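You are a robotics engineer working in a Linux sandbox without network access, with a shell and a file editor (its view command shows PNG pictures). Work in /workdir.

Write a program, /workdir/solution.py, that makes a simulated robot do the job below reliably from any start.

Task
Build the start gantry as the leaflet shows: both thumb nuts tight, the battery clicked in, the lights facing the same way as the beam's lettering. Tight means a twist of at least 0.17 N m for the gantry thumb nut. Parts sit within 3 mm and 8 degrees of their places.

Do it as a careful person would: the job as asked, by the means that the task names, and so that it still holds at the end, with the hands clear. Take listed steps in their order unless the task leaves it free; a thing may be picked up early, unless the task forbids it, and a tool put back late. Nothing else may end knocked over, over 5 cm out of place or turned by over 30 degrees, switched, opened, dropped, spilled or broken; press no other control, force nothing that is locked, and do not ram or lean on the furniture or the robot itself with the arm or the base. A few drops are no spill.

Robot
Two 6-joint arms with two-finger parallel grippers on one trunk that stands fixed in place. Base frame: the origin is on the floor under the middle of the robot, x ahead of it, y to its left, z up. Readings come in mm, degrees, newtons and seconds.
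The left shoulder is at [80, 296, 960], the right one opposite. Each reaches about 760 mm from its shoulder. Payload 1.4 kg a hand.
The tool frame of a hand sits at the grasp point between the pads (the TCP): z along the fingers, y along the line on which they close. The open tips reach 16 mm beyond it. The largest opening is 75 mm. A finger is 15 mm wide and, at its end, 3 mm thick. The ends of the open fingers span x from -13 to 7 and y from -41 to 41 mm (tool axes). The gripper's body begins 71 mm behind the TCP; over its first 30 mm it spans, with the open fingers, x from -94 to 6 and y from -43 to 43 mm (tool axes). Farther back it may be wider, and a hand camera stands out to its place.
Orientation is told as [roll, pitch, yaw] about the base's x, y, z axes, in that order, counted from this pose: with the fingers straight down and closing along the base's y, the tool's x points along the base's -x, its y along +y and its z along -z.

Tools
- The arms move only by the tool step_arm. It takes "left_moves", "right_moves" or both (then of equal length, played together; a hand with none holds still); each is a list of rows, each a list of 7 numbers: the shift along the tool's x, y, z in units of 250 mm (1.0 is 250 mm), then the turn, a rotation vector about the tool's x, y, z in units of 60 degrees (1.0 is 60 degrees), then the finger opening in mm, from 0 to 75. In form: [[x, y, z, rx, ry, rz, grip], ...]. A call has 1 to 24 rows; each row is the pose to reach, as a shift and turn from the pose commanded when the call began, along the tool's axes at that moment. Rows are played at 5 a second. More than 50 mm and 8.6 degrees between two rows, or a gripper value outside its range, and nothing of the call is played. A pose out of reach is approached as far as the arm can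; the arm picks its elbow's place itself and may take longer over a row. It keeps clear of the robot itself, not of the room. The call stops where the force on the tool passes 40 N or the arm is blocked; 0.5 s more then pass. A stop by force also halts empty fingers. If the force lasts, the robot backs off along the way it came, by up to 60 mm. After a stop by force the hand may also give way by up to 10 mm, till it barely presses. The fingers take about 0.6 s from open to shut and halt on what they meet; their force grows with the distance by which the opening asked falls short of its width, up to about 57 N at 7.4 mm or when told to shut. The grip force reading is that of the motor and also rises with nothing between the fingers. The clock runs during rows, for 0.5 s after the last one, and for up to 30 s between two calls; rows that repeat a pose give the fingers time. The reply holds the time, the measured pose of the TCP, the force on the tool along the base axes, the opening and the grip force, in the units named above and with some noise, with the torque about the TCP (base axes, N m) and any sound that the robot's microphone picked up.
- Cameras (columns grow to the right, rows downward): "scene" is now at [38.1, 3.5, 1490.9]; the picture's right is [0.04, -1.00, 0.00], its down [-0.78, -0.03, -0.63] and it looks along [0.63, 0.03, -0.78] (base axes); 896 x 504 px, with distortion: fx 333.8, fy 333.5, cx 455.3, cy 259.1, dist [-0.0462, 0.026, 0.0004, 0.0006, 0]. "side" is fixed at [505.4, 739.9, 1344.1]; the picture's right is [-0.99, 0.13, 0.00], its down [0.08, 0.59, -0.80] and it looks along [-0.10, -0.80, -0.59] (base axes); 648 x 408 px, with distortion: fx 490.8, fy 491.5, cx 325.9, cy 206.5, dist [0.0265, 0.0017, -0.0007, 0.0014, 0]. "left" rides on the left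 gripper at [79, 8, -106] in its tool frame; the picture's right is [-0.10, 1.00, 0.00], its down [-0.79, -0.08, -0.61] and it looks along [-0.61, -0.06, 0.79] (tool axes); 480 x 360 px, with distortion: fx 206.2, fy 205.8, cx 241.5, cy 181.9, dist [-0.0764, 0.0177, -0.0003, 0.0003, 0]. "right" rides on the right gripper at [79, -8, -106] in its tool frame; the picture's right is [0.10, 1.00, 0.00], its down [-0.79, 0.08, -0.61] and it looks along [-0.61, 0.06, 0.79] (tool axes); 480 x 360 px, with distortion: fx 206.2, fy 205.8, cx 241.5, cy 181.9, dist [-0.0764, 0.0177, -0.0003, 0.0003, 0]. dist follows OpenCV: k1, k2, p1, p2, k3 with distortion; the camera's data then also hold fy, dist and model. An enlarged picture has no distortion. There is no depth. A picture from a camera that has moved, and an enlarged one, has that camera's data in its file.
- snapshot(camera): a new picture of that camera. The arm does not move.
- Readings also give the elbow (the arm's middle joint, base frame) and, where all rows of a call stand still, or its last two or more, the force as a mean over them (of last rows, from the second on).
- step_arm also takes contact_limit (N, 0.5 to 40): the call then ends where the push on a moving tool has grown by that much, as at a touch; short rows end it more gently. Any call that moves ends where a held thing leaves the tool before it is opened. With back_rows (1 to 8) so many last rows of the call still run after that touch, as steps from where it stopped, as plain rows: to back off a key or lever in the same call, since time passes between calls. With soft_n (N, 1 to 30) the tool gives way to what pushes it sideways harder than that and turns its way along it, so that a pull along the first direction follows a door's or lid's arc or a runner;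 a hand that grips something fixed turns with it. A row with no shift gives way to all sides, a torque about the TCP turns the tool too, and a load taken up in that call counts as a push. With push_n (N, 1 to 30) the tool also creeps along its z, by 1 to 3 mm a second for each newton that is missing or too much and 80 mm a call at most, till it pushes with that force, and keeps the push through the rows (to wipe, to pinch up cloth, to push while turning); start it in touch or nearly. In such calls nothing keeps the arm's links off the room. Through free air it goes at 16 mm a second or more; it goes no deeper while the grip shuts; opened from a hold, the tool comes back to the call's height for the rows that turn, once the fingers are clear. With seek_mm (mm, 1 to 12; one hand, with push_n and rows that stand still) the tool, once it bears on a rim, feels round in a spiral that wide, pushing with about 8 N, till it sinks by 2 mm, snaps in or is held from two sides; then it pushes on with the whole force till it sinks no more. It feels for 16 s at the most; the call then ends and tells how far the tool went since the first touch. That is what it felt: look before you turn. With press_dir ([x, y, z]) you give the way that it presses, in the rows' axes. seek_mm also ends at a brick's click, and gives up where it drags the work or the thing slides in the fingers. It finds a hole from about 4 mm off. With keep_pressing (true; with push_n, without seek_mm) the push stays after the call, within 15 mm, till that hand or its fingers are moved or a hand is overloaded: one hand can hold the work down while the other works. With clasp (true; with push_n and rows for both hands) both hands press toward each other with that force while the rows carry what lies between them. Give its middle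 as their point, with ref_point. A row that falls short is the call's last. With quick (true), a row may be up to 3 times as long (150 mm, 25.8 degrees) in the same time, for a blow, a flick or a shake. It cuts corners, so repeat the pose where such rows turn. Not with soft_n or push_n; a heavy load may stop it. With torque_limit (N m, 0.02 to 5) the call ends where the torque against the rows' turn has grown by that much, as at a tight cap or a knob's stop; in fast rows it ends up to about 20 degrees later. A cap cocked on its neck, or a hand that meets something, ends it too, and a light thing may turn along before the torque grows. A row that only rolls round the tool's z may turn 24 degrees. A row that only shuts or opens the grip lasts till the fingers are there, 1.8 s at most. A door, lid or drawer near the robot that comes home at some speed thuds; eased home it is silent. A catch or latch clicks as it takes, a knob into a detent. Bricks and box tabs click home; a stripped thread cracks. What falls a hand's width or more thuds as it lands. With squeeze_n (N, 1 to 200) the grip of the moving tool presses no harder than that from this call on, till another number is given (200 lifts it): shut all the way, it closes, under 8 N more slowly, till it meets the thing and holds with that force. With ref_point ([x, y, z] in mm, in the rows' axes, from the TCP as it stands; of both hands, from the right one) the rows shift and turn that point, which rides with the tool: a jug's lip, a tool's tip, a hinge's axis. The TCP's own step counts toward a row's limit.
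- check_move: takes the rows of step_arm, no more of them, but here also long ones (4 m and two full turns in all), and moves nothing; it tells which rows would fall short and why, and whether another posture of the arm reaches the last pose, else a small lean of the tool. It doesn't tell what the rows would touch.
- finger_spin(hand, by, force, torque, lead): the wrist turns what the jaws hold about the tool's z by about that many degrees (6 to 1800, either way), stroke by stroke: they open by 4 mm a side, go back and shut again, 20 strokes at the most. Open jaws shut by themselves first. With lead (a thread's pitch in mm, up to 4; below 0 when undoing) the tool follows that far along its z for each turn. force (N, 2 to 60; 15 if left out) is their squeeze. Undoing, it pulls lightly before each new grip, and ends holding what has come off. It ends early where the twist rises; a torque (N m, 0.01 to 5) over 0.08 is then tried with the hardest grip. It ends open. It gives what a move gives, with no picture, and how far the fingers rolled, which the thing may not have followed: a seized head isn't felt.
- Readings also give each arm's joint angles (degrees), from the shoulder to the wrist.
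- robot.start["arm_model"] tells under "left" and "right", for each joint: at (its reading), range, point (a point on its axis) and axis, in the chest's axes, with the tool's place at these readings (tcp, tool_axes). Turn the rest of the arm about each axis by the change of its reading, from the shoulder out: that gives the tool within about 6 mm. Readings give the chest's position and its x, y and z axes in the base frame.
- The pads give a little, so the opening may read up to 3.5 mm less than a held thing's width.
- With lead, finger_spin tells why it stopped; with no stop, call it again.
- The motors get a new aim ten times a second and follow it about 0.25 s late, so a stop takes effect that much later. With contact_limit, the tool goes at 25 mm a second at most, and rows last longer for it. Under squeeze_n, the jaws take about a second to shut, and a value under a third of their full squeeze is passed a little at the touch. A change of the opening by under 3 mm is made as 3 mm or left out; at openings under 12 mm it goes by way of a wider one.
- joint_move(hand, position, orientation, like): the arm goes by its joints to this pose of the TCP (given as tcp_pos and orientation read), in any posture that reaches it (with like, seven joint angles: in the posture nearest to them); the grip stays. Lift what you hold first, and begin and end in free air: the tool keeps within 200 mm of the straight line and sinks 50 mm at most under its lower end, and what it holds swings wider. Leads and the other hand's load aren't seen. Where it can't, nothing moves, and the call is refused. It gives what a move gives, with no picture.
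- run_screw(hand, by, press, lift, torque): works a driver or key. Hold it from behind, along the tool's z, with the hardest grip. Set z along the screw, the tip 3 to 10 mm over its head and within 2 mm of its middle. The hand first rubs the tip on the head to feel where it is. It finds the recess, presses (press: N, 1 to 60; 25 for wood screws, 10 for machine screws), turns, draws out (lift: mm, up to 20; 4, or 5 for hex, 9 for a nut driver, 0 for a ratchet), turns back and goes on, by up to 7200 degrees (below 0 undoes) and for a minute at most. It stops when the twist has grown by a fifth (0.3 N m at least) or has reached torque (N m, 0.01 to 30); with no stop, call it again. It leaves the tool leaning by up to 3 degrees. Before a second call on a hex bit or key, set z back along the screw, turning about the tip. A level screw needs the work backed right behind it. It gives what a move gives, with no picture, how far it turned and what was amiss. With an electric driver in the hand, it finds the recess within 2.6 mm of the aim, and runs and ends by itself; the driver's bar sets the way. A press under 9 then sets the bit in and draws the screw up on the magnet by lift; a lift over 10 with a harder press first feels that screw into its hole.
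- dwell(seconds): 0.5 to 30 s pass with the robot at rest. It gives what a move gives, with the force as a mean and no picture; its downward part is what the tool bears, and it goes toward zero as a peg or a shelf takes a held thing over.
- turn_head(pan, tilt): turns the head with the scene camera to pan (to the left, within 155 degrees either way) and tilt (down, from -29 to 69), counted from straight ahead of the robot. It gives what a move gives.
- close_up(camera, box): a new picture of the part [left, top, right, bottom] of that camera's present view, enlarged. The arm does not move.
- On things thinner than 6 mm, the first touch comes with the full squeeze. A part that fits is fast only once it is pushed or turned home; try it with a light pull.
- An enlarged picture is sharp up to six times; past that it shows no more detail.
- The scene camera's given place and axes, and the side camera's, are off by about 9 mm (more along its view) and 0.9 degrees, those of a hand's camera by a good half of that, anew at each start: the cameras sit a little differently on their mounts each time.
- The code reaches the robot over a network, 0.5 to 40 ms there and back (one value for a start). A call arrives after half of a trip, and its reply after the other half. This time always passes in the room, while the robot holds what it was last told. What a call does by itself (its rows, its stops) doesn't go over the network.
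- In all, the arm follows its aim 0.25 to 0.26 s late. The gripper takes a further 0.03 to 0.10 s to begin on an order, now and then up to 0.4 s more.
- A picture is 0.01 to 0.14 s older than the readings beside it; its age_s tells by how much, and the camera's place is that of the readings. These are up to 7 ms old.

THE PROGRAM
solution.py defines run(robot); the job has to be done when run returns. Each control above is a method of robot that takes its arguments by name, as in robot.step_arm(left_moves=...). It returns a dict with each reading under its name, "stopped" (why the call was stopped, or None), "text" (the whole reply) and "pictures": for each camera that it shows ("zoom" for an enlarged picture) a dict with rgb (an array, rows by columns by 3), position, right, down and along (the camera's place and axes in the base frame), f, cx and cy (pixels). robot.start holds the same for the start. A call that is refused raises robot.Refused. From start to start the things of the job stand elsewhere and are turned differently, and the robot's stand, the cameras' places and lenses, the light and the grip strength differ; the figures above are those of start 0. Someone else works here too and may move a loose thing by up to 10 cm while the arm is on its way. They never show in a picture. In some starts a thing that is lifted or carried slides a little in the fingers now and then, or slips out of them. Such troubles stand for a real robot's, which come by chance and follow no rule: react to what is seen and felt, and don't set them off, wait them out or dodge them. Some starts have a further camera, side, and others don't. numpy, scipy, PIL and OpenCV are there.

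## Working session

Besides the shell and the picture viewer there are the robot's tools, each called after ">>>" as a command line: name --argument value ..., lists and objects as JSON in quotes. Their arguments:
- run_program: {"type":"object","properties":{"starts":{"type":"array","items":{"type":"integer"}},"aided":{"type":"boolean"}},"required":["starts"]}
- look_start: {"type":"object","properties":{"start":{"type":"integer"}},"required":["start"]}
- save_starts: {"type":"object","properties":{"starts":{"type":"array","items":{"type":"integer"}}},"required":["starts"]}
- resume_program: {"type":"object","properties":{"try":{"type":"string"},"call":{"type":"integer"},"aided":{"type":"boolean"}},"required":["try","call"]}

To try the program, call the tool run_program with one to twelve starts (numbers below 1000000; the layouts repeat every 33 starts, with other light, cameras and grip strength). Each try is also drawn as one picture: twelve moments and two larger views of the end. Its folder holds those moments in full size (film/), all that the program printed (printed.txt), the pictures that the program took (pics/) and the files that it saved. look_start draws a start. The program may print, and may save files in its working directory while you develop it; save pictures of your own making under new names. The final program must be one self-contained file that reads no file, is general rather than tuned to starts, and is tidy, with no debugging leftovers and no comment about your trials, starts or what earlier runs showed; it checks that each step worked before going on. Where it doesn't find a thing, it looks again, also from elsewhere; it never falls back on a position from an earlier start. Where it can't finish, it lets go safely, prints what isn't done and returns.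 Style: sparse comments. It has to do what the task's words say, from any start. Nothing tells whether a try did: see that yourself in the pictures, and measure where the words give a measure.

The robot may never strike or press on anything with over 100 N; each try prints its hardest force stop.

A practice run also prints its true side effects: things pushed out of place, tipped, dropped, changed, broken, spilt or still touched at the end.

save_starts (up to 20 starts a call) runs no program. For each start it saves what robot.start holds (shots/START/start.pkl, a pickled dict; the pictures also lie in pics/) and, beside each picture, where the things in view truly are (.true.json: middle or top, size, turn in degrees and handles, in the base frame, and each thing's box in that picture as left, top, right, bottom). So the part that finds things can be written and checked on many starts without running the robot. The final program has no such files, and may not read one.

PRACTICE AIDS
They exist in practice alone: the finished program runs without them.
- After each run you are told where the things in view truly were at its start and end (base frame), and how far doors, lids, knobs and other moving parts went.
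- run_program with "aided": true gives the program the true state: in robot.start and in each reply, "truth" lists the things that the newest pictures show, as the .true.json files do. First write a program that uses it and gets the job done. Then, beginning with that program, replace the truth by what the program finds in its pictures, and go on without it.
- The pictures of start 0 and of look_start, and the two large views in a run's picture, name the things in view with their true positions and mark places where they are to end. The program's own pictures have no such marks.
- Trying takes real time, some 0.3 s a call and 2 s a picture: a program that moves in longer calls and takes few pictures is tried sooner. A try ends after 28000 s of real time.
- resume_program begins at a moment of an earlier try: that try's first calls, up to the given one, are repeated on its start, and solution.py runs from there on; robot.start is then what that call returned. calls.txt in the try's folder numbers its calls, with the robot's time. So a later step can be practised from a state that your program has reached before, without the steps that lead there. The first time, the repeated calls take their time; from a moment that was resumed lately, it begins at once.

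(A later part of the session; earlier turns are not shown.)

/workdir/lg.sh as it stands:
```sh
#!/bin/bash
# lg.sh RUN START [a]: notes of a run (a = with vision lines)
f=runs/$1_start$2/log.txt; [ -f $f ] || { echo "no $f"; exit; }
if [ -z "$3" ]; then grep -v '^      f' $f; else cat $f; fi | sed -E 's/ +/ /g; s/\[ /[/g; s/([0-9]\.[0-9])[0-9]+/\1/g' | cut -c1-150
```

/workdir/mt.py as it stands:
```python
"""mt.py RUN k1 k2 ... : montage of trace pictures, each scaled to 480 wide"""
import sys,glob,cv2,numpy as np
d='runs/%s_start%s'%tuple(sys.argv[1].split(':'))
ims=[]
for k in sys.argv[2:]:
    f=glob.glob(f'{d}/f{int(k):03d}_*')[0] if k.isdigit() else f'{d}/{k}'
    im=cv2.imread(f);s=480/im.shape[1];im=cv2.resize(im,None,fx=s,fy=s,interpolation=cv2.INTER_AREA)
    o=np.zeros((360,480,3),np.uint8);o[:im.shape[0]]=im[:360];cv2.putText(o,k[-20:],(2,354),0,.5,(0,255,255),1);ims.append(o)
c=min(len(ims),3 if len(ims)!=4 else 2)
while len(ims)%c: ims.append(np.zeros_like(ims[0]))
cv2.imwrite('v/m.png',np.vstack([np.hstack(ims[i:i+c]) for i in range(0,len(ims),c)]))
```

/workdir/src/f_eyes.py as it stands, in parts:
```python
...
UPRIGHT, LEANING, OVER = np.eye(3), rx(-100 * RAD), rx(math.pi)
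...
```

```bash
cd /workdir && ./lg.sh 033 90 a | cut -c1-130 | awk '/^ 1262 \[205/,/^ 1427/' | grep -i batt
```

```text
 1262 [205] == battery: left cost 9.8 tilt 30 stop [500. 123. 748.5]
 f060 211 t1274 left battery b0.8 c0.3 L154 [0.3 1.4 -0.3 0.5 -0.1 0. ] id
 f061 211 t1274 left battery b0.8 c0.3 L154 [0.3 1.3 -0.6 0.4 -0. 0. ]
 f062 214 t1276 left battery b0.8 c0.4 L173 [0.8 0.5 0.5 0. -0.2 -0.1]
 f063 216 t1278 left battery b0.8 c0.6 L221 [-0.1 -0.1 0.7 -0.1 -0.1 -0.2]
 f064 220 t1282 left battery b0.8 c0.6 L215 [0. 0.1 0.2 -0. 0.1 -0.2]
 f065 223 t1285 left battery b0.8 c0.5 L165 [-0.1 -0. 0.1 -0.3 0.1 0. ]
 f067 234 t1296 left battery b0.7 c0.3 L155 [0.3 -0.4 -0.6 0.2 0. 0. ] id
 f068 234 t1296 left battery b0.7 c0.3 L155 [0.3 -0.4 -0.7 0.2 0.1 0. ]
 1296 [235] == battery: right cost 5.9 tilt 45 stop [400. -340. 740.]
 f069 240 t1306 right battery b0.8 c0.6 L234 [-1.6 1.7 -0.1 0. 0.7 -0.3] id
 f070 240 t1306 right battery b0.8 c0.6 L234 [-1.6 1.4 -0. -0. 0.8 -0.2]
 f071 243 t1308 right battery b0.8 c0.6 L120 [-2.2 2.2 -0.1 0.2 0. 0.3]
 f072 247 t1312 right battery b0.7 c0.5 L105 [-0.7 1.7 0.2 -0. 0.2 0.1]
 f073 254 t1319 right battery b0.8 c0.7 L77 [0. 0.9 1.4 1.7 -0.2 -0.2]
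 f074 258 t1328 right battery b0.8 c0.1 L75 [0.2 0.3 -0.2 -0.4 0.1 -0.1]
 f076 268 t1338 right battery b0.6 c0.0 L122 [1.8 4.2 0.1 2.7 -0.9 -0.2] id
 f077 268 t1338 right battery b0.4 c0.0 L228 [0.6 2.4 0.6 0.4 0.7 -0.3]
 f078 270 t1338 right battery b0.1 c0.4 L98 [0. 0. 0. 0. 0. 0.] id
 f079 271 t1338 right battery b0.5 c-0.0 L124 [0. 0. 0. 0. 0. 0.] id
 f080 272 t1338 right battery b0.8 c0.2 L11 [0. 0. 0. 0. 0. 0.] id
 f081 273 t1338 right battery b0.1 c0.2 L81 [0. 0. 0. 0. 0. 0.] id
 f082 275 t1338 scene battery b0.8 c0.4 L116 [0. 0. 0. 0. 0. 0.] id
 1338 [275] == battery: right cost 10.6 tilt 45 stop [500. 77. 748.5]
 f083 278 t1343 right battery b0.4 c0.0 L231 [0.4 -1. 0.4 -1.2 2. 0.1] id
 f084 278 t1343 right battery b0.4 c0.0 L230 [0.6 -0.7 -0.5 0. 1. -0.2]
 f085 280 t1343 right battery b0.0 c0.3 L72 [0. 0. 0. 0. 0. 0.] id
 f086 281 t1343 right battery b0.4 c0.3 L84 [0. 0. 0. 0. 0. 0.] id
 f087 282 t1343 right battery b0.4 c0.0 L228 [0. 0. 0. 0. 0. 0.] id
 f088 283 t1343 right battery b0.4 c0.3 L12 [0. 0. 0. 0. 0. 0.] id
 1343 [283] TROUBLE the battery does not lie as expected
 f089 287 t1346 scene battery b0.8 c0.4 L116 [0. 0. 0. 0. 0. 0.] id
 1346 [288] == battery: right cost 10.8 tilt 45 stop [500. 77. 748.5]
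 f090 291 t1350 right battery b0.4 c0.0 L232 [0.9 -1.1 0.6 -1.5 1.9 0.2] id
 f091 291 t1350 right battery b0.4 c0.0 L231 [0.9 -1. 0.4 -0.4 1. -0.1]
 f092 293 t1350 right battery b0.1 c0.4 L112 [0. 0. 0. 0. 0. 0.] id
 f093 294 t1350 right battery b0.8 c0.4 L47 [0. 0. 0. 0. 0. 0.] id
 f094 295 t1350 right battery b0.4 c0.0 L231 [0. 0. 0. 0. 0. 0.] id
 f095 296 t1350 right battery b0.7 c0.2 L25 [0. 0. 0. 0. 0. 0.] id
 1350 [296] TROUBLE the battery does not lie as expected
 f096 300 t1353 scene battery b0.8 c0.4 L116 [0. 0. 0. 0. 0. 0.] id
 1353 [301] == battery: right cost 11.6 tilt 45 stop [500. 77. 748.5]
 f097 304 t1356 right battery b0.4 c0.0 L231 [0.8 -1.2 0.8 -0.8 1.4 0.1] id
 f098 304 t1356 right battery b0.4 c0.0 L231 [1. -1. 0.1 -0.4 1. -0.2]
 f099 306 t1356 right battery b0.1 c0.4 L99 [0. 0. 0. 0. 0. 0.] id
 f100 307 t1356 right battery b0.4 c0.0 L231 [0. 0. 0. 0. 0. 0.] id
 f101 308 t1356 right battery b0.8 c0.4 L46 [0. 0. 0. 0. 0. 0.] id
 f102 309 t1356 right battery b0.7 c0.2 L25 [0. 0. 0. 0. 0. 0.] id
 1356 [309] TROUBLE the battery does not lie as expected
 f103 313 t1360 scene battery b0.8 c0.4 L116 [0. 0. 0. 0. 0. 0.] id
 1360 [314] == battery: right cost 11.8 tilt 52 stop [391.5 -400.0 753. ]
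 f104 318 t1368 right battery b0.8 c0.8 L130 [3.2 -2.6 1.4 -0.4 -0.4 0.8] id
 f105 318 t1368 right battery b0.8 c0.8 L130 [1.6 -1.8 1.9 -0.4 -0.4 0. ]
 f106 321 t1371 right battery b0.8 c0.9 L114 [0.8 -2.2 -1. -0.1 0. -0.2]
 f107 324 t1374 right battery b0.8 c0.9 L115 [1.6 -1.4 -0.8 -0. 0. -0.1]
 f108 329 t1378 right battery b0.8 c0.9 L115 [0.9 -0.4 -1.2 -0.7 -1.2 -0. ]
 f109 333 t1386 right battery b0.8 c0.5 L112 [-0.1 0.1 -0.5 0.4 -0.2 -0. ]
 f110 343 t1395 right battery b0.9 c0.4 L113 [-0.1 -0.4 -0.3 0.1 -0. 0.2] id
 f111 343 t1395 right battery b0.9 c0.4 L113 [-0.1 -0.4 -0.4 0. 0. 0.2]
 1395 [344] == battery: right cost 5.8 tilt 38 stop [400. -340. 740.]
 f112 347 t1400 right battery b0.8 c0.6 L107 [2.8 4.3 -0.1 0.4 0.8 0.2] id
 f113 347 t1400 right battery b0.8 c0.6 L107 [1.2 1.3 1.6 1.4 0.2 0.2]
 f114 350 t1403 right battery b0.7 c0.7 L109 [1. -0.3 -0.7 -1.1 0.8 0.1]
 f115 352 t1405 right battery b0.7 c0.7 L94 [0.9 0.3 -0.1 -0.1 -0. 0.1]
 f116 356 t1409 right battery b0.7 c0.8 L83 [0.3 0.8 -0.1 0. 0.1 -0.1]
 f117 360 t1418 right battery b0.7 c0.3 L82 [0.4 0.1 -2.6 -1.1 0.3 -0. ]
 f119 370 t1427 right battery b0.7 c0.4 L117 [-1.5 2.5 -0.5 -0.2 1.6 -0.1] id
 f120 370 t1427 right battery b0.7 c0.4 L116 [-1. 2.9 -0.9 0. 1. -0.3]
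 1427 [371] == battery: right cost 1.5 tilt 15 stop None
```

```bash
cd /workdir && python3 mt.py 033:90 70 74 76 77 82 84 105 119
```

```text
(no output)
```

View /workdir/v/m.png

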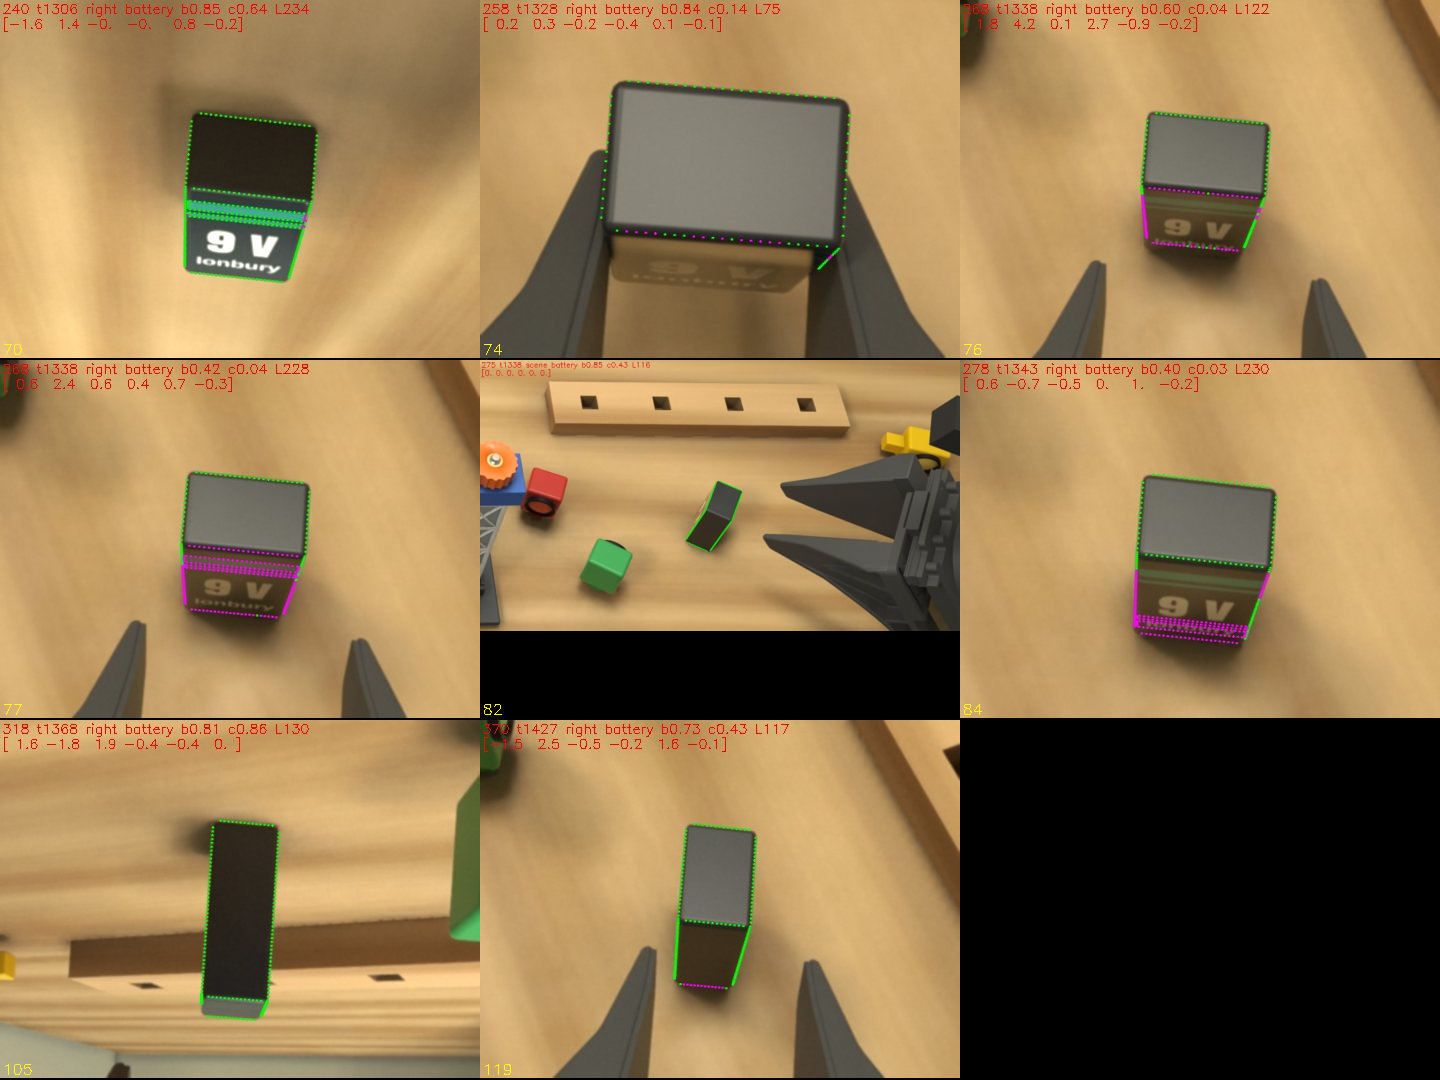

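```bash
cd /workdir && ./lg.sh 033 90 a | cut -c1-130 | awk '/^ 1427 \[371/,/== red/' | grep -v ' beam ' | head -50; ls runs/033_start90/film | tail -4; ./lg.sh 033 90 a | grep battery | tail -4
```

```text
 1427 [371] == battery: right cost 1.5 tilt 15 stop None
 f121 375 t1436 right battery b0.8 c0.7 L113 [0.5 -1.3 -0.2 0.2 0.4 -0. ] id
 f122 375 t1436 right battery b0.8 c0.7 L113 [0.6 -1.3 -0.4 0.1 0.3 -0.1]
 f123 378 t1438 right battery b0.8 c0.8 L117 [-0.2 0.1 -0.5 0.2 0.3 0.1]
 f124 380 t1440 right battery b0.8 c0.8 L118 [-0.4 -0.3 -0.3 0.1 0.2 0.1]
 1442 [382] width 16.3 of 17.0 force 49.6
 f125 384 t1444 right battery b0.7 c0.8 L118 [-0.1 -0.2 -0.5 -1.2 0.6 -0.2]
 f126 387 t1448 right battery b0.7 c0.9 L118 [-0. -0.5 0.2 -0.3 -0.1 0. ]
 1448 [388] witness merit 0.9 of 2 from [-185.6 127.7 70.7]
 f128 391 t1454 left base b0.8 c0.8 L1932 [-0.7 -2.8 -0.2 -0.1 0.3 -0.5]
 f130 394 t1455 right battery b0.7 c0.9 L118 [-0.1 0.4 -0. 0.7 0. -0. ]
 f132 396 t1455 left battery b0.7 c0.5 L110 [0.1 0. 0. 0.3 0. -0. ]
 f134 400 t1458 right battery b0.7 c0.9 L118 [-0.1 -0.1 -0. 0. 0.1 -0. ]
 f136 402 t1458 left battery b0.7 c0.6 L112 [0. 0.1 -0.4 -0.1 -0. -0. ]
 1458 [402] aligned 1 [0.2 -0.1 9.0 -0.0 -0.2 1.0] way [0.1 0.1 ] sd [0.1 0.1 0.1 0.2 0.2 0.2]
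 1459 [403] sunk [-0.0 0.4 -0.6 1.0 0.3 1.0]
 f138 405 t1459 right battery b0.7 c0.9 L100 [-0.1 0.1 0.1 -0. 0.1 0. ]
 f140 407 t1459 left battery b0.7 c0.5 L73 [-0. -0.3 -0. -0.1 0. 0. ]
 1459 [407] seen [-0.0 0.4 -0.2 1.0 0.2 1.0]
 1466 [410] pressed 9 [-0.3 0.6 -0.8 1.1 0.3 1.0] [-0.6, -0.3, 7.8]
 1467 [411] pressed 12 [-0.4 0.6 -1.2 1.1 0.4 1.0] [1.2, 0.4, 12.2]
 1468 [412] pressed 15 [-0.5 0.6 -1.7 1.1 0.4 1. ] [1.7, 0.7, 14.7]
 1470 [413] pressed 18 [-0.7 0.7 -2.4 1.1 0.5 0.9] [0.7, 0.3, 17.7]
 1471 [414] pressed 21 [-0.7 0.7 -3.0 1.2 0.5 1.0] [-0.3, -0.4, 20.1]
 1472 [415] pressed 24 [-0.8 0.9 -3.6 1.2 0.5 1.0] [-2.0, -1.3, 22.2]
 1474 [416] pressed 27 [-1.0 1.1 -4.5 1.3 0.6 1.0] [-2.6, -1.8, 23.4]
 1475 [417] pressed 30 [-2.4 3.1 -9.1 2.0 1.0 1.0] [-2.3, -1.2, 25.6]
 1476 [418] pressed 33 [-2.3 2.9 -10.4 2.1 1.0 1.0] [-1.3, -0.5, 30.5]
 1478 [419] pressed 36 [-2.4 2.9 -11.0 2.1 1.1 1.0] [-3.4, -1.8, 32.1]
 f142 422 t1479 right battery b0.7 c0.9 L100 [-0.1 0.1 0.1 -0. 0. -0. ]
 f145 430 t1484 right battery b0.8 c0.7 L100 [-0.4 0.2 -0.2 -0.7 -0.2 1.5]
 1484 [432] seated ['right camera', 'left camera'] [0.0 0.3 0.0 -0.2 0.4 1.5]
 1484 [433] == red light: right cost 6.6 tilt 45 stop [501.3 99.2 740. ]
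08_1481s.png
09_1646s.png
10_1736s.png
11_1805s.png
 f138 405 t1459 right battery b0.7 c0.9 L100 [-0.1 0.1 0.1 -0. 0.1 0. ]
 f140 407 t1459 left battery b0.7 c0.5 L73 [-0. -0.3 -0. -0.1 0. 0. ]
 f142 422 t1479 right battery b0.7 c0.9 L100 [-0.1 0.1 0.1 -0. 0. -0. ]
 f145 430 t1484 right battery b0.8 c0.7 L100 [-0.4 0.2 -0.2 -0.7 -0.2 1.5]
```

View /workdir/runs/033_start90/film.png

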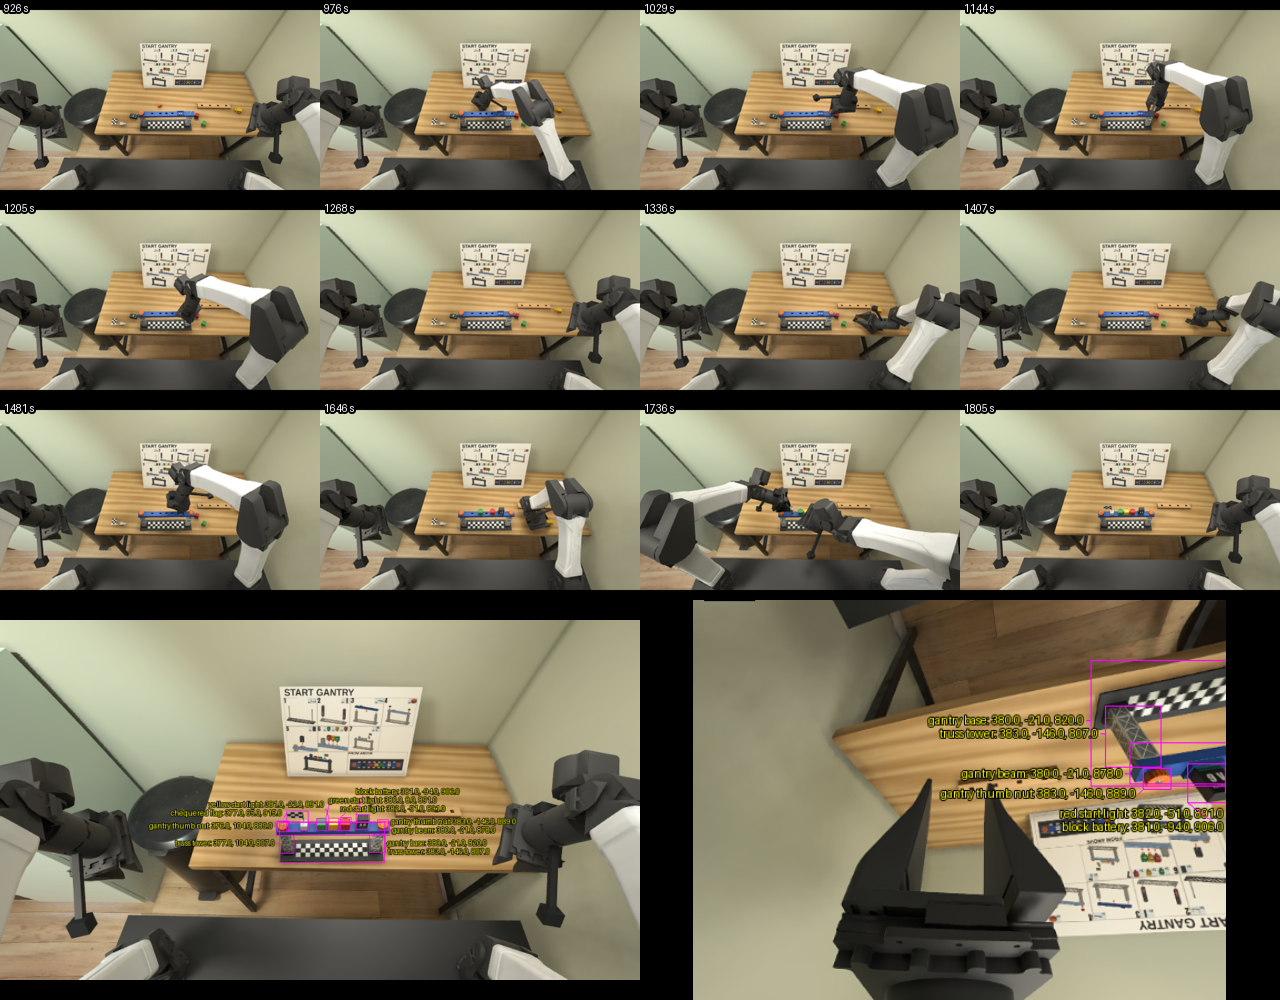

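```bash
cd /workdir && python3 mt.py 033:90 122 132 140 145 && for d in runs/02[5-9]_* runs/03[0-3]_*; do f=$d/log.txt; [ -f $f ] || continue; echo "$(basename $d) snaps=$(grep -c -i 'snap' $f) presses: $(grep -E 'pressed [0-9]+ ' $f | awk '{printf "%s ",$4}')"; done | cut -c1-150; sed -n 199,215p src/b_shapes.py
```

```text
026_start33 snaps=1 presses: 9 12 15 
026_start36 snaps=0 presses: 
026_start39 snaps=0 presses: 
026_start45 snaps=1 presses: 9 12 15 
027_start43 snaps=1 presses: 9 12 15 18 
027_start44 snaps=1 presses: 9 12 15 18 21 
027_start48 snaps=1 presses: 9 12 15 18 21 
027_start54 snaps=1 presses: 9 12 15 18 21 
027_start57 snaps=0 presses: 
027_start64 snaps=0 presses: 
027_start69 snaps=1 presses: 9 12 15 18 21 24 27 30 33 36 9 12 15 18 21 24 27 30 33 36 9 12 15 18 21 24 27 
027_start72 snaps=1 presses: 9 12 15 
028_start57 snaps=0 presses: 
029_start57 snaps=1 presses: 9 12 15 18 21 
030_start37 snaps=1 presses: 9 12 
030_start38 snaps=1 presses: 9 12 
030_start41 snaps=1 presses: 9 12 15 18 21 
030_start49 snaps=0 presses: 
030_start52 snaps=1 presses: 9 12 15 18 21 
030_start55 snaps=1 presses: 9 12 15 18 
030_start56 snaps=1 presses: 9 12 15 18 
030_start58 snaps=1 presses: 9 12 15 18 
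030_start59 snaps=1 presses: 9 12 15 
030_start62 snaps=1 presses: 9 12 15 
030_start63 snaps=1 presses: 9 12 15 
030_start65 snaps=0 presses: 
031_start49 snaps=1 presses: 9 12 15 18 
031_start59 snaps=1 presses: 9 12 
031_start65 snaps=1 presses: 9 12 15 
031_start66 snaps=1 presses: 9 12 15 18 
031_start67 snaps=1 presses: 9 12 15 
031_start68 snaps=1 presses: 9 12 15 18 
031_start73 snaps=1 presses: 9 12 15 
031_start75 snaps=1 presses: 9 12 15 18 21 24 
031_start82 snaps=1 presses: 9 12 15 18 21 24 
031_start90 snaps=0 presses: 
031_start92 snaps=1 presses: 9 12 15 18 
031_start98 snaps=1 presses: 9 12 15 
032_start90 snaps=0 presses: 
033_start90 snaps=0 presses: 9 12 15 18 21 24 27 30 33 36 
def battery_shape():
    s = Shape(1.0, 2.0, gloss=D('gloss', 0.14))
    s.box(-13, 13, -8.5, 8.5, 0, 46, DARK, radius=1.3)
    for face in s.skin:
        face[:, 7] = GLOSSY
    for F in (FRONT, BACK):
        for stripe in ((33.3, 35.05), (36.7, 40.6)):
            s.mark(rectangle(-12.4, 12.4, *stripe), 8.5, TEAL, F)
    return s.done()


def light_shape(colour):
    s = Shape(1.0, 2.0)
    p = D('peg', 5.0)
    s.box(-p, p, -p, p, 0, PEG, colour, radius=D('pegr', 0.5))
    s.box(-D('lw', 12), D('lw', 12), -D('ld', 10), D('ld', 10), D('l0', PEG), D('l1', 40), colour, radius=D('lr', 2.0))
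    s.prism(ring(D('ringr', 10.0), 24, (0, D('ringz', 26.6))), D('ld', 10), D('ringd', 13), DARK, FRONT)
```

View /workdir/v/m.png

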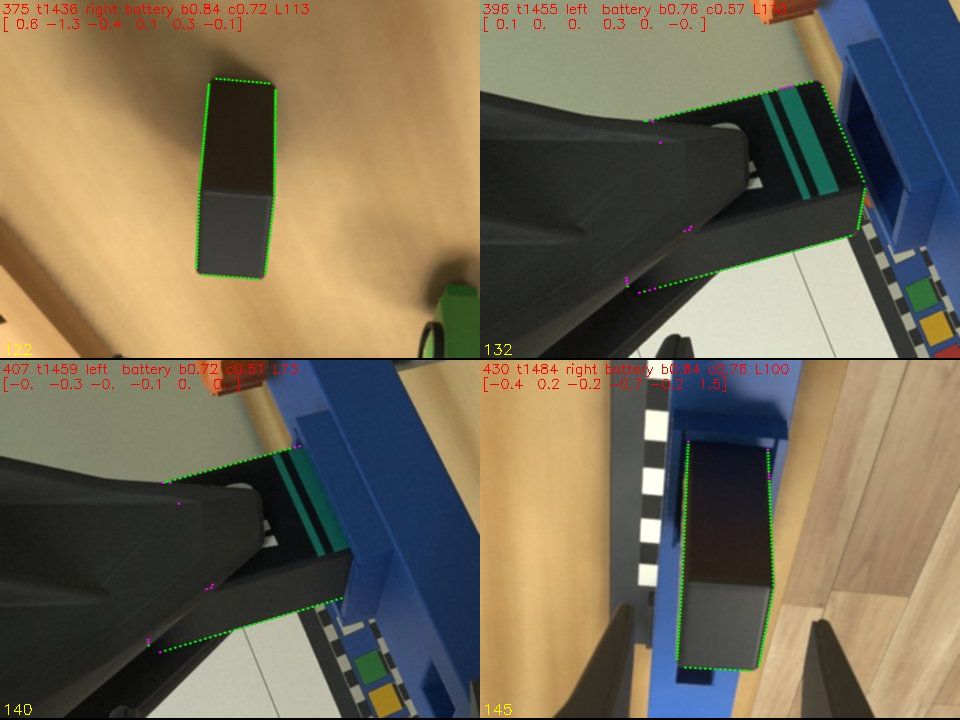

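```bash
cd /workdir
cat src/c_vision.py; head -5 runs/033_start90/calls.txt | cut -c1-200; grep -c -i snap runs/031_start49/calls.txt
```

```text
# ---------------------------------------------------------------- pictures

def soft(x):
    return 1 / (1 + np.exp(-np.clip(x, -20, 20)))


class View:
    """An undistorted picture with its camera; `pose` has the picture's right, down and along as its axes."""

    def __init__(self, picture, pose, wood):
        self.pose, self.f = pose, picture['f']
        self.middle = np.array([picture['cx'], picture['cy']])
        image = cv2.GaussianBlur(picture['rgb'].astype(np.float32) + 5, (0, 0), 0.7)
        self.size = np.array(image.shape[1::-1])
        some = image[::4, ::4].reshape(-1, 3)
        u, v = np.log(some[:, 0] / some[:, 1]), np.log(some[:, 2] / some[:, 1])
        woody = (u > 0.07) & (u < 0.4) & (v < -0.3) & (v > -0.62) & (some[:, 1] > 90)
        self.wood = np.median(some[woody], axis=0) if woody.mean() > 0.2 else np.asarray(wood)
        self.image = image * (np.array([200, 162, 106]) / self.wood).astype(np.float32)
        self.tone = np.sqrt(self.image)
        self.maps = {}

    def colour(self, kind):
        """How much each pixel looks like that colour, from 0 to 1."""
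        if kind not in self.maps:
            r, g, b = cv2.split(self.image)
            u, v, light = np.log(r / g), np.log(b / g), np.maximum(r, g)
            plain = soft((0.36 - (u - v)) / 0.04) * soft((0.3 - np.hypot(u, v + 0.08)) / 0.04)
            self.maps[kind] = {
                ANY: lambda: np.full_like(r, 0.5),
                RED: lambda: soft((u - 0.4) / 0.04) * soft((v + 0.58 * u) / 0.05),
                ORANGE: lambda: soft((u - 0.42) / 0.03) * soft((-0.58 * u - v) / 0.05) * soft((v + 1.1 + u) / 0.1),
                YELLOW: lambda: soft((0.5 - u) / 0.04) * soft((u + 0.08) / 0.03) * soft((-0.5 - 1.2 * abs(u) - v) / 0.06),
                GREEN: lambda: soft((-0.18 - u) / 0.04) * soft((-0.24 - v) / 0.04),
                TEAL: lambda: soft((-0.4 - u) / 0.07) * soft((v + 0.28) / 0.05) * soft((0.12 - v) / 0.05),
                BLUE: lambda: soft((v - 0.16) / 0.04) * soft((v - u - 0.25) / 0.05),
                GREY: lambda: plain * soft((light - 62) / 8),
                WHITE: lambda: soft((0.46 - (u - v)) / 0.04) * soft((u + 0.2) / 0.04) * soft((light - 105) / 12),
                DARK: lambda: soft((62 - light) / 7 + plain * 8) * soft((0.65 - np.hypot(u, v)) / 0.08),
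                GLOSSY: lambda: np.maximum(soft((78 - light) / 8) * soft((0.75 - np.hypot(u, v)) / 0.08), 0.75 * plain),
                SHADE: lambda: soft((0.62 * cv2.blur(light, (41, 41)) - light) / 8),
                CHEQUER: lambda: 2 * np.minimum(*(self.blurred(soft(x / 10) * soft((60 - r + b) / 6), 6)
                                                  for x in (b - 150, 90 - light))),
                WOOD: lambda: soft((u - v - 0.42) / 0.04) * soft((0.42 - u) / 0.03) * soft((u - 0.05) / 0.03)
                * soft((v + 0.88) / 0.05) * soft((light - 60) / 8),
            }[kind]().astype(np.float32)
        return self.maps[kind]

    def blurred(self, image, mm):
        """Blurs by so many millimetres on the table."""
        side = int(1.6 * mm * self.f / (self.pose[2, 3] - TABLE)) | 1
        for _ in range(3):
            image = cv2.blur(image, (side, side))
        return image

    def project(self, points):
        c = (np.atleast_2d(points) - self.pose[:3, 3]) @ self.pose[:3, :3]
        depth = np.maximum(c[:, 2], 1.0)
        return c[:, :2] / depth[:, None] * self.f + self.middle, depth

    def holds(self, uv, margin=2):
        u, v = uv[..., 0], uv[..., 1]
        return (u > margin) & (v > margin) & (u < self.size[0] - 1 - margin) & (v < self.size[1] - 1 - margin)

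    def ray(self, uv):
        return unit(lifted((np.atleast_2d(uv) - self.middle) / self.f, 1) @ self.pose[:3, :3].T)

    def on_plane(self, uv, z):
        d = self.ray(uv)
        return self.pose[:3, 3] + d * ((z - self.pose[2, 3]) / d[:, 2:])

    def hidden(self, points, blockers):
        out = np.zeros(len(points), bool)
        for shape, T in blockers:
            back = inv(T)
            out |= shape.hides(apply(back, points), apply(back, self.pose[:3, 3]))
        return out


def sample(image, uv):
    return cv2.remap(image, uv.astype(np.float32), None, cv2.INTER_LINEAR, borderMode=cv2.BORDER_REPLICATE)


def model_edges(view, shape, T, blockers):
    """The model's edge samples in sight, with their places, the ways across them and how they are seen."""
    E, eye = shape.edges, apply(inv(T), view.pose[:3, 3])
    sight = unit(eye - E[:, :3])
    f1, f2 = (sight * E[:, 6:9]).sum(1), (sight * E[:, 9:12]).sum(1)
    painted = (E[:, 6:9] * E[:, 9:12]).sum(1) > 0.999
    outline, flatter = (f1 - shape.gloss) * (f2 - shape.gloss) < 0, np.minimum(f1, f2)
    mirrored = ~painted & (flatter > shape.gloss) & (flatter < 3.2 * shape.gloss)
    keep = outline | mirrored | ((E[:, 16] > 0) & (flatter > 0.12 + 1.3 * shape.gloss))
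    E, sight, border = E[keep], sight[keep], (outline | painted)[keep]
    index = np.nonzero(keep)[0]  #D
    across = np.cross(E[:, 3:6], sight)
    slant = np.linalg.norm(across, axis=1)
    across = unit(across) * np.sign((across * E[:, 12:15]).sum(1))[:, None]
    P = E[:, :3] + E[:, 15:16] * np.where(border[:, None], across, unit(E[:, 12:15]))
    W = apply(T, P)
    keep = view.holds(view.project(W)[0], 3) & (slant > 0.2)
    keep[keep] = ~shape.hides(P[keep] + 0.3 * sight[keep], eye)
    keep[keep] = ~view.hidden(W[keep], blockers)
    global INDEX; INDEX = index[keep]  #D
    return (a[keep] for a in (E, P, across, border, slant))


def probes(view, shape, T, blockers=(), every=1):
    """Pixel, area and colour of the skin samples in sight; with an area below 0, of those round the outline."""
    S, eye = shape.skin[::every], apply(inv(T), view.pose[:3, 3])
    facing = (unit(eye - S[:, :3]) * S[:, 3:6]).sum(1)
    keep = (facing > 0.05) & (S[:, 7] != ANY)
    keep[keep] = ~shape.hides(S[keep, :3], eye)
    E, P, across, border, slant = (a[::2] for a in model_edges(view, shape, T, ()))
    P = P + 0.9 * shape.grain * across
    outside = border & (E[:, 17] != ANY)
    P = 2 * P - eye
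    outside[outside] = ~shape.hides(P[outside], eye)
    W = apply(T, np.vstack([S[keep, :3], P[outside]]))
    area = np.r_[(S[:, 6] * facing)[keep] * every, -3 * shape.grain * (E[:, 18] * slant)[outside]]
    seen = ~view.hidden(W, blockers)
    return view.project(W[seen])[0], area[seen], np.r_[S[keep, 7], E[outside, 17]][seen].astype(int)


def match(view, shape, T, shifts=np.zeros((1, 2)), blockers=(), every=1, surround=True):
    """For each shift in pixels: the area that has its expected colour, less the area that has not."""
    uv, area, kind = probes(view, shape, T, blockers, every)
    area = area if surround else area.clip(0)
    score = np.zeros(len(shifts))
    for k in np.unique(kind):
        at, own = uv[kind == k][None] + shifts[:, None], area[kind == k]
        score += ((2 * sample(view.colour(k), at) - (own > 0)) * view.holds(at)) @ own
    return score, np.maximum(area, 0) @ view.holds(uv) + 1e-6


def seen_edges(view, shape, T, blockers, span):
    """The model's edge samples in sight, each with the picture's edges found within `span` mm across it."""
    E, P, across, border, slant = model_edges(view, shape, T, blockers)
    if len(E) < 6:
        return None
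    W, across = apply(T, P), across @ T[:3, :3].T
    uv, depth = view.project(W)
    along = view.project(W + 0.1 * E[:, 3:6] @ T[:3, :3].T)[0] - uv
    normal = unit(np.c_[along[:, 1], -along[:, 0]])
    normal *= np.sign(((view.project(W + 0.1 * across)[0] - uv) * normal).sum(1))[:, None]
    scale = view.f / depth
    half = int(max(4, span * np.median(scale) + 3))
    steps = np.arange(-half, half + 1.0)
    at = uv[:, None] + steps[None, :, None] * normal[:, None]
    along = unit(along)[:, None]
    tone = sum(sample(view.tone, at + k * along) for k in (-1.2, 0, 1.2)) / 3
    slope = np.linalg.norm(tone[:, 2:] - tone[:, :-2], axis=2) * view.holds(at[:, 1:-1], 1)
    before, here, after = slope[:, :-2], slope[:, 1:-1], slope[:, 2:]
    strength = np.where((here > before) & (here >= after), here ** 2 / (here ** 2 + 0.9 ** 2), 0)
    offset = steps[2:-2] + 0.5 * (before - after) / np.minimum(before - 2 * here + after, -1e-6) * (strength > 0)
    kind = E[:, 17].astype(int)
    for k in np.unique(kind[kind != ANY]):
        rows = kind == k
        like = sample(view.colour(k), at[rows])
        inner, outer = like[:, :-4], like[:, 4:]
        strength[rows] *= (0.1 + 0.9 * inner) * np.where(border[rows, None], 1 - 0.7 * outer, 0.2 + 0.8 * outer)
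    best = np.argsort(-strength, axis=1)[:, :6]
    global LAST; LAST = INDEX, (P - E[:, :3]) / np.maximum(E[:, 15:16], 1e-9)  #D
    length = E[:, 18] * slant
    if (kind == TEAL).any():  # glare washes the battery's stripes out
        length *= 1 - 0.95 * (kind == TEAL) * sample(view.colour(WHITE), uv[None])[0]
    return dict(P=P, uv=uv, normal=normal, scale=scale, length=length, line=E[:, 19].astype(int),
                weight=np.minimum(length * scale / 6, 1),
                offset=np.take_along_axis(offset, best, 1), strength=np.take_along_axis(strength, best, 1))


def edge_terms(view, e, T, width):
    """Residuals in mm, their derivatives by a nudge of T, their weights, and how well each sample is backed."""
    W = apply(T, e['P'])
    uv, depth = view.project(W)
    miss = e['offset'] - ((uv - e['uv']) * e['normal']).sum(1)[:, None]
    sigma = np.maximum(width * e['scale'], 0.7)[:, None]
    share = e['strength'] * np.exp(-0.5 * (miss / sigma) ** 2)
    total = share.sum(1)
    residual = (share * miss).sum(1) / (total + 1e-9) / e['scale']
    slope = np.c_[e['normal'], -((uv - view.middle) * e['normal']).sum(1) / view.f] @ view.pose[:3, :3].T
    J = np.c_[slope, np.cross(W - T[:3, 3], slope)]
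    backing = total / (total + 0.1)
    noise = 0.25 ** 2 + (0.8 / e['scale']) ** 2 + 0.3 * width ** 2
    return residual, J, e['weight'] * backing / noise, backing


def normal_equations(found, T, width):
    """The information and the pull on T, and how well each sample is backed.

    All edges may seem a little too far out or in, and each line a little on its own; that much says nothing."""
    M, backings = np.zeros((8, 8)), []
    for view, e in found:
        residual, J, weight, backing = edge_terms(view, e, T, width)
        A = np.c_[J, np.hypot(0.35 / e['scale'], 0.08), residual]
        own = np.hypot(0.15 / e['scale'], 0.06)
        sums = np.array([np.bincount(e['line'], weight * own * column) for column in (*A.T, own)])
        M += (A.T * weight) @ A - sums[:8] / (1 + sums[8]) @ sums[:8].T
        backings.append(backing)
    M -= np.outer(M[6], M[6]) / (1 + M[6, 6])
    return M[:6, :6], M[:6, 7], np.concatenate(backings)


Fit = collections.namedtuple('Fit', 'score pose information backed length coloured')


def fit(views, shape, T, prior, blockers=(), width=1.6, expected=None):
    """Moves T till the shape's edges lie on the pictures', starting `width` mm wide; `prior` is an information."""
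    expected = T if expected is None else expected
    for width in np.geomspace(width, shape.rough, max(2, round(math.log2(2 * width / shape.rough)))):
        found = [(v, seen_edges(v, shape, T, blockers, 2.5 * width)) for v in views]
        found = [(v, e) for v, e in found if e is not None]
        if not found:
            return Fit(-1e3, T, np.zeros((6, 6)), 0.0, 0.0, 0.0)
        for _ in range(5):
            H, pull, backing = normal_equations(found, T, width)
            T = nudged(T, np.linalg.solve(H + prior, pull + prior @ gap(expected, T)))
    length = np.concatenate([e['length'] for _, e in found])
    (colour,), area = match(views[0], shape, T, blockers=blockers)
    off = gap(T, expected)
    return Fit(length @ (backing - 0.5) + colour / 12 - off @ prior @ off, T, H, np.average(backing, weights=length),
               length.sum(), max(colour / (area + 10), -1))


def slide(view, shape, T, span, blockers=(), level=False):
    """Shifts T across the view, or over the table, to where its colours match best."""
    for reach, n in ((span, 8), (span / 6, 3)):
        centre = apply(T, shape.centre)
        a, b = (EX, EY) if level else view.pose[:3, :2].T
        grid = np.array([i * a + j * b for i in range(-n, n + 1) for j in range(-n, n + 1)]) * reach / n
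        score, _ = match(view, shape, T, view.project(centre + grid)[0] - view.project(centre)[0], blockers)
        T = tf(grid[np.argmax(score - 0.2 * np.linalg.norm(grid, axis=1))]) @ T
    return T


def track(views, shape, T, cov, spread, blockers, start=None):
    """The best fit of a shape that is expected at T, with that covariance and `spread` mm of doubt in its outline."""
    cov = 3 * cov + variance(0.3, 0.15)
    prior, random = np.linalg.inv(cov), np.random.default_rng(0)
    best = max((fit(views, shape, T if start is None else start, prior, blockers, width, T)
                for width in (0.5, np.clip(1.5 * spread, 1.1, 2.4))), key=lambda f: f.score)
    if best.length < 25:
        return best
    for k in range(int(np.clip(2 * spread, 1, 24))):
        if best.backed > (0.8 if spread > 6 else 0.7) and (k or spread < 1.6):
            break
        guess = nudged(best.pose if k % 2 else T, 0.5 * random.multivariate_normal(np.zeros(6), cov) * (k > 0))
        guess = slide(views[0], shape, guess, 4 + 3 * spread, blockers)
        best = max(best, fit(views, shape, guess, prior, blockers, 2.4, T), key=lambda f: f.score)
    off = gap(best.pose, T)
    if off @ prior @ off > 5:
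        freer = fit(views, shape, best.pose, prior / 12, blockers, 1.6, T)
        best = freer if freer.backed > best.backed + 0.025 else best
    return best


def resting(shape, R, xy):
    """The pose of a shape that lies on the table, turned by R, with its middle over xy."""
    low = (shape.corners @ R.T)[:, 2].min()
    return tf(np.r_[np.asarray(xy)[:2] - (R @ shape.centre)[:2], TABLE - low], R)


def guesses(view, shape, rests, heart, point, span, blockers, keep):
    """The resting poses whose colours match best, with the shape's `heart` about in line with a point."""
    found = []
    every = max(1, len(shape.skin) // 600) | 1
    grid = np.array([(i, j, 0) for i in range(-6, 7) for j in range(-6, 7)]) * span / 6
    for R, period in rests:
        centre = view.on_plane(view.project(point)[0], apply(resting(shape, R, (0, 0)), heart)[2])[0]
        shifts = view.project(centre + grid)[0] - view.project(centre)[0]
        for yaw in np.linspace(0, period * RAD, math.ceil(period / min(20, 600 / shape.reach)), endpoint=False):
            T = tf(centre, rz(yaw) @ R) @ tf(-heart)
            score, _ = match(view, shape, T, shifts, blockers, every)
            found.append((score.max(), tf(grid[score.argmax()]) @ T))
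    found.sort(key=lambda f: -f[0])
    best = []
    for _, T in found:
        if len(best) < keep and all(np.linalg.norm(gap(T, B)[3:]) > 25 * RAD for B in best):
            best.append(T)
    return best
1 3.9 s step_arm
2 6.5 s step_arm
3 7.5 s turn_head
4 7.5 s snapshot
5 7.5 s close_up
1
```

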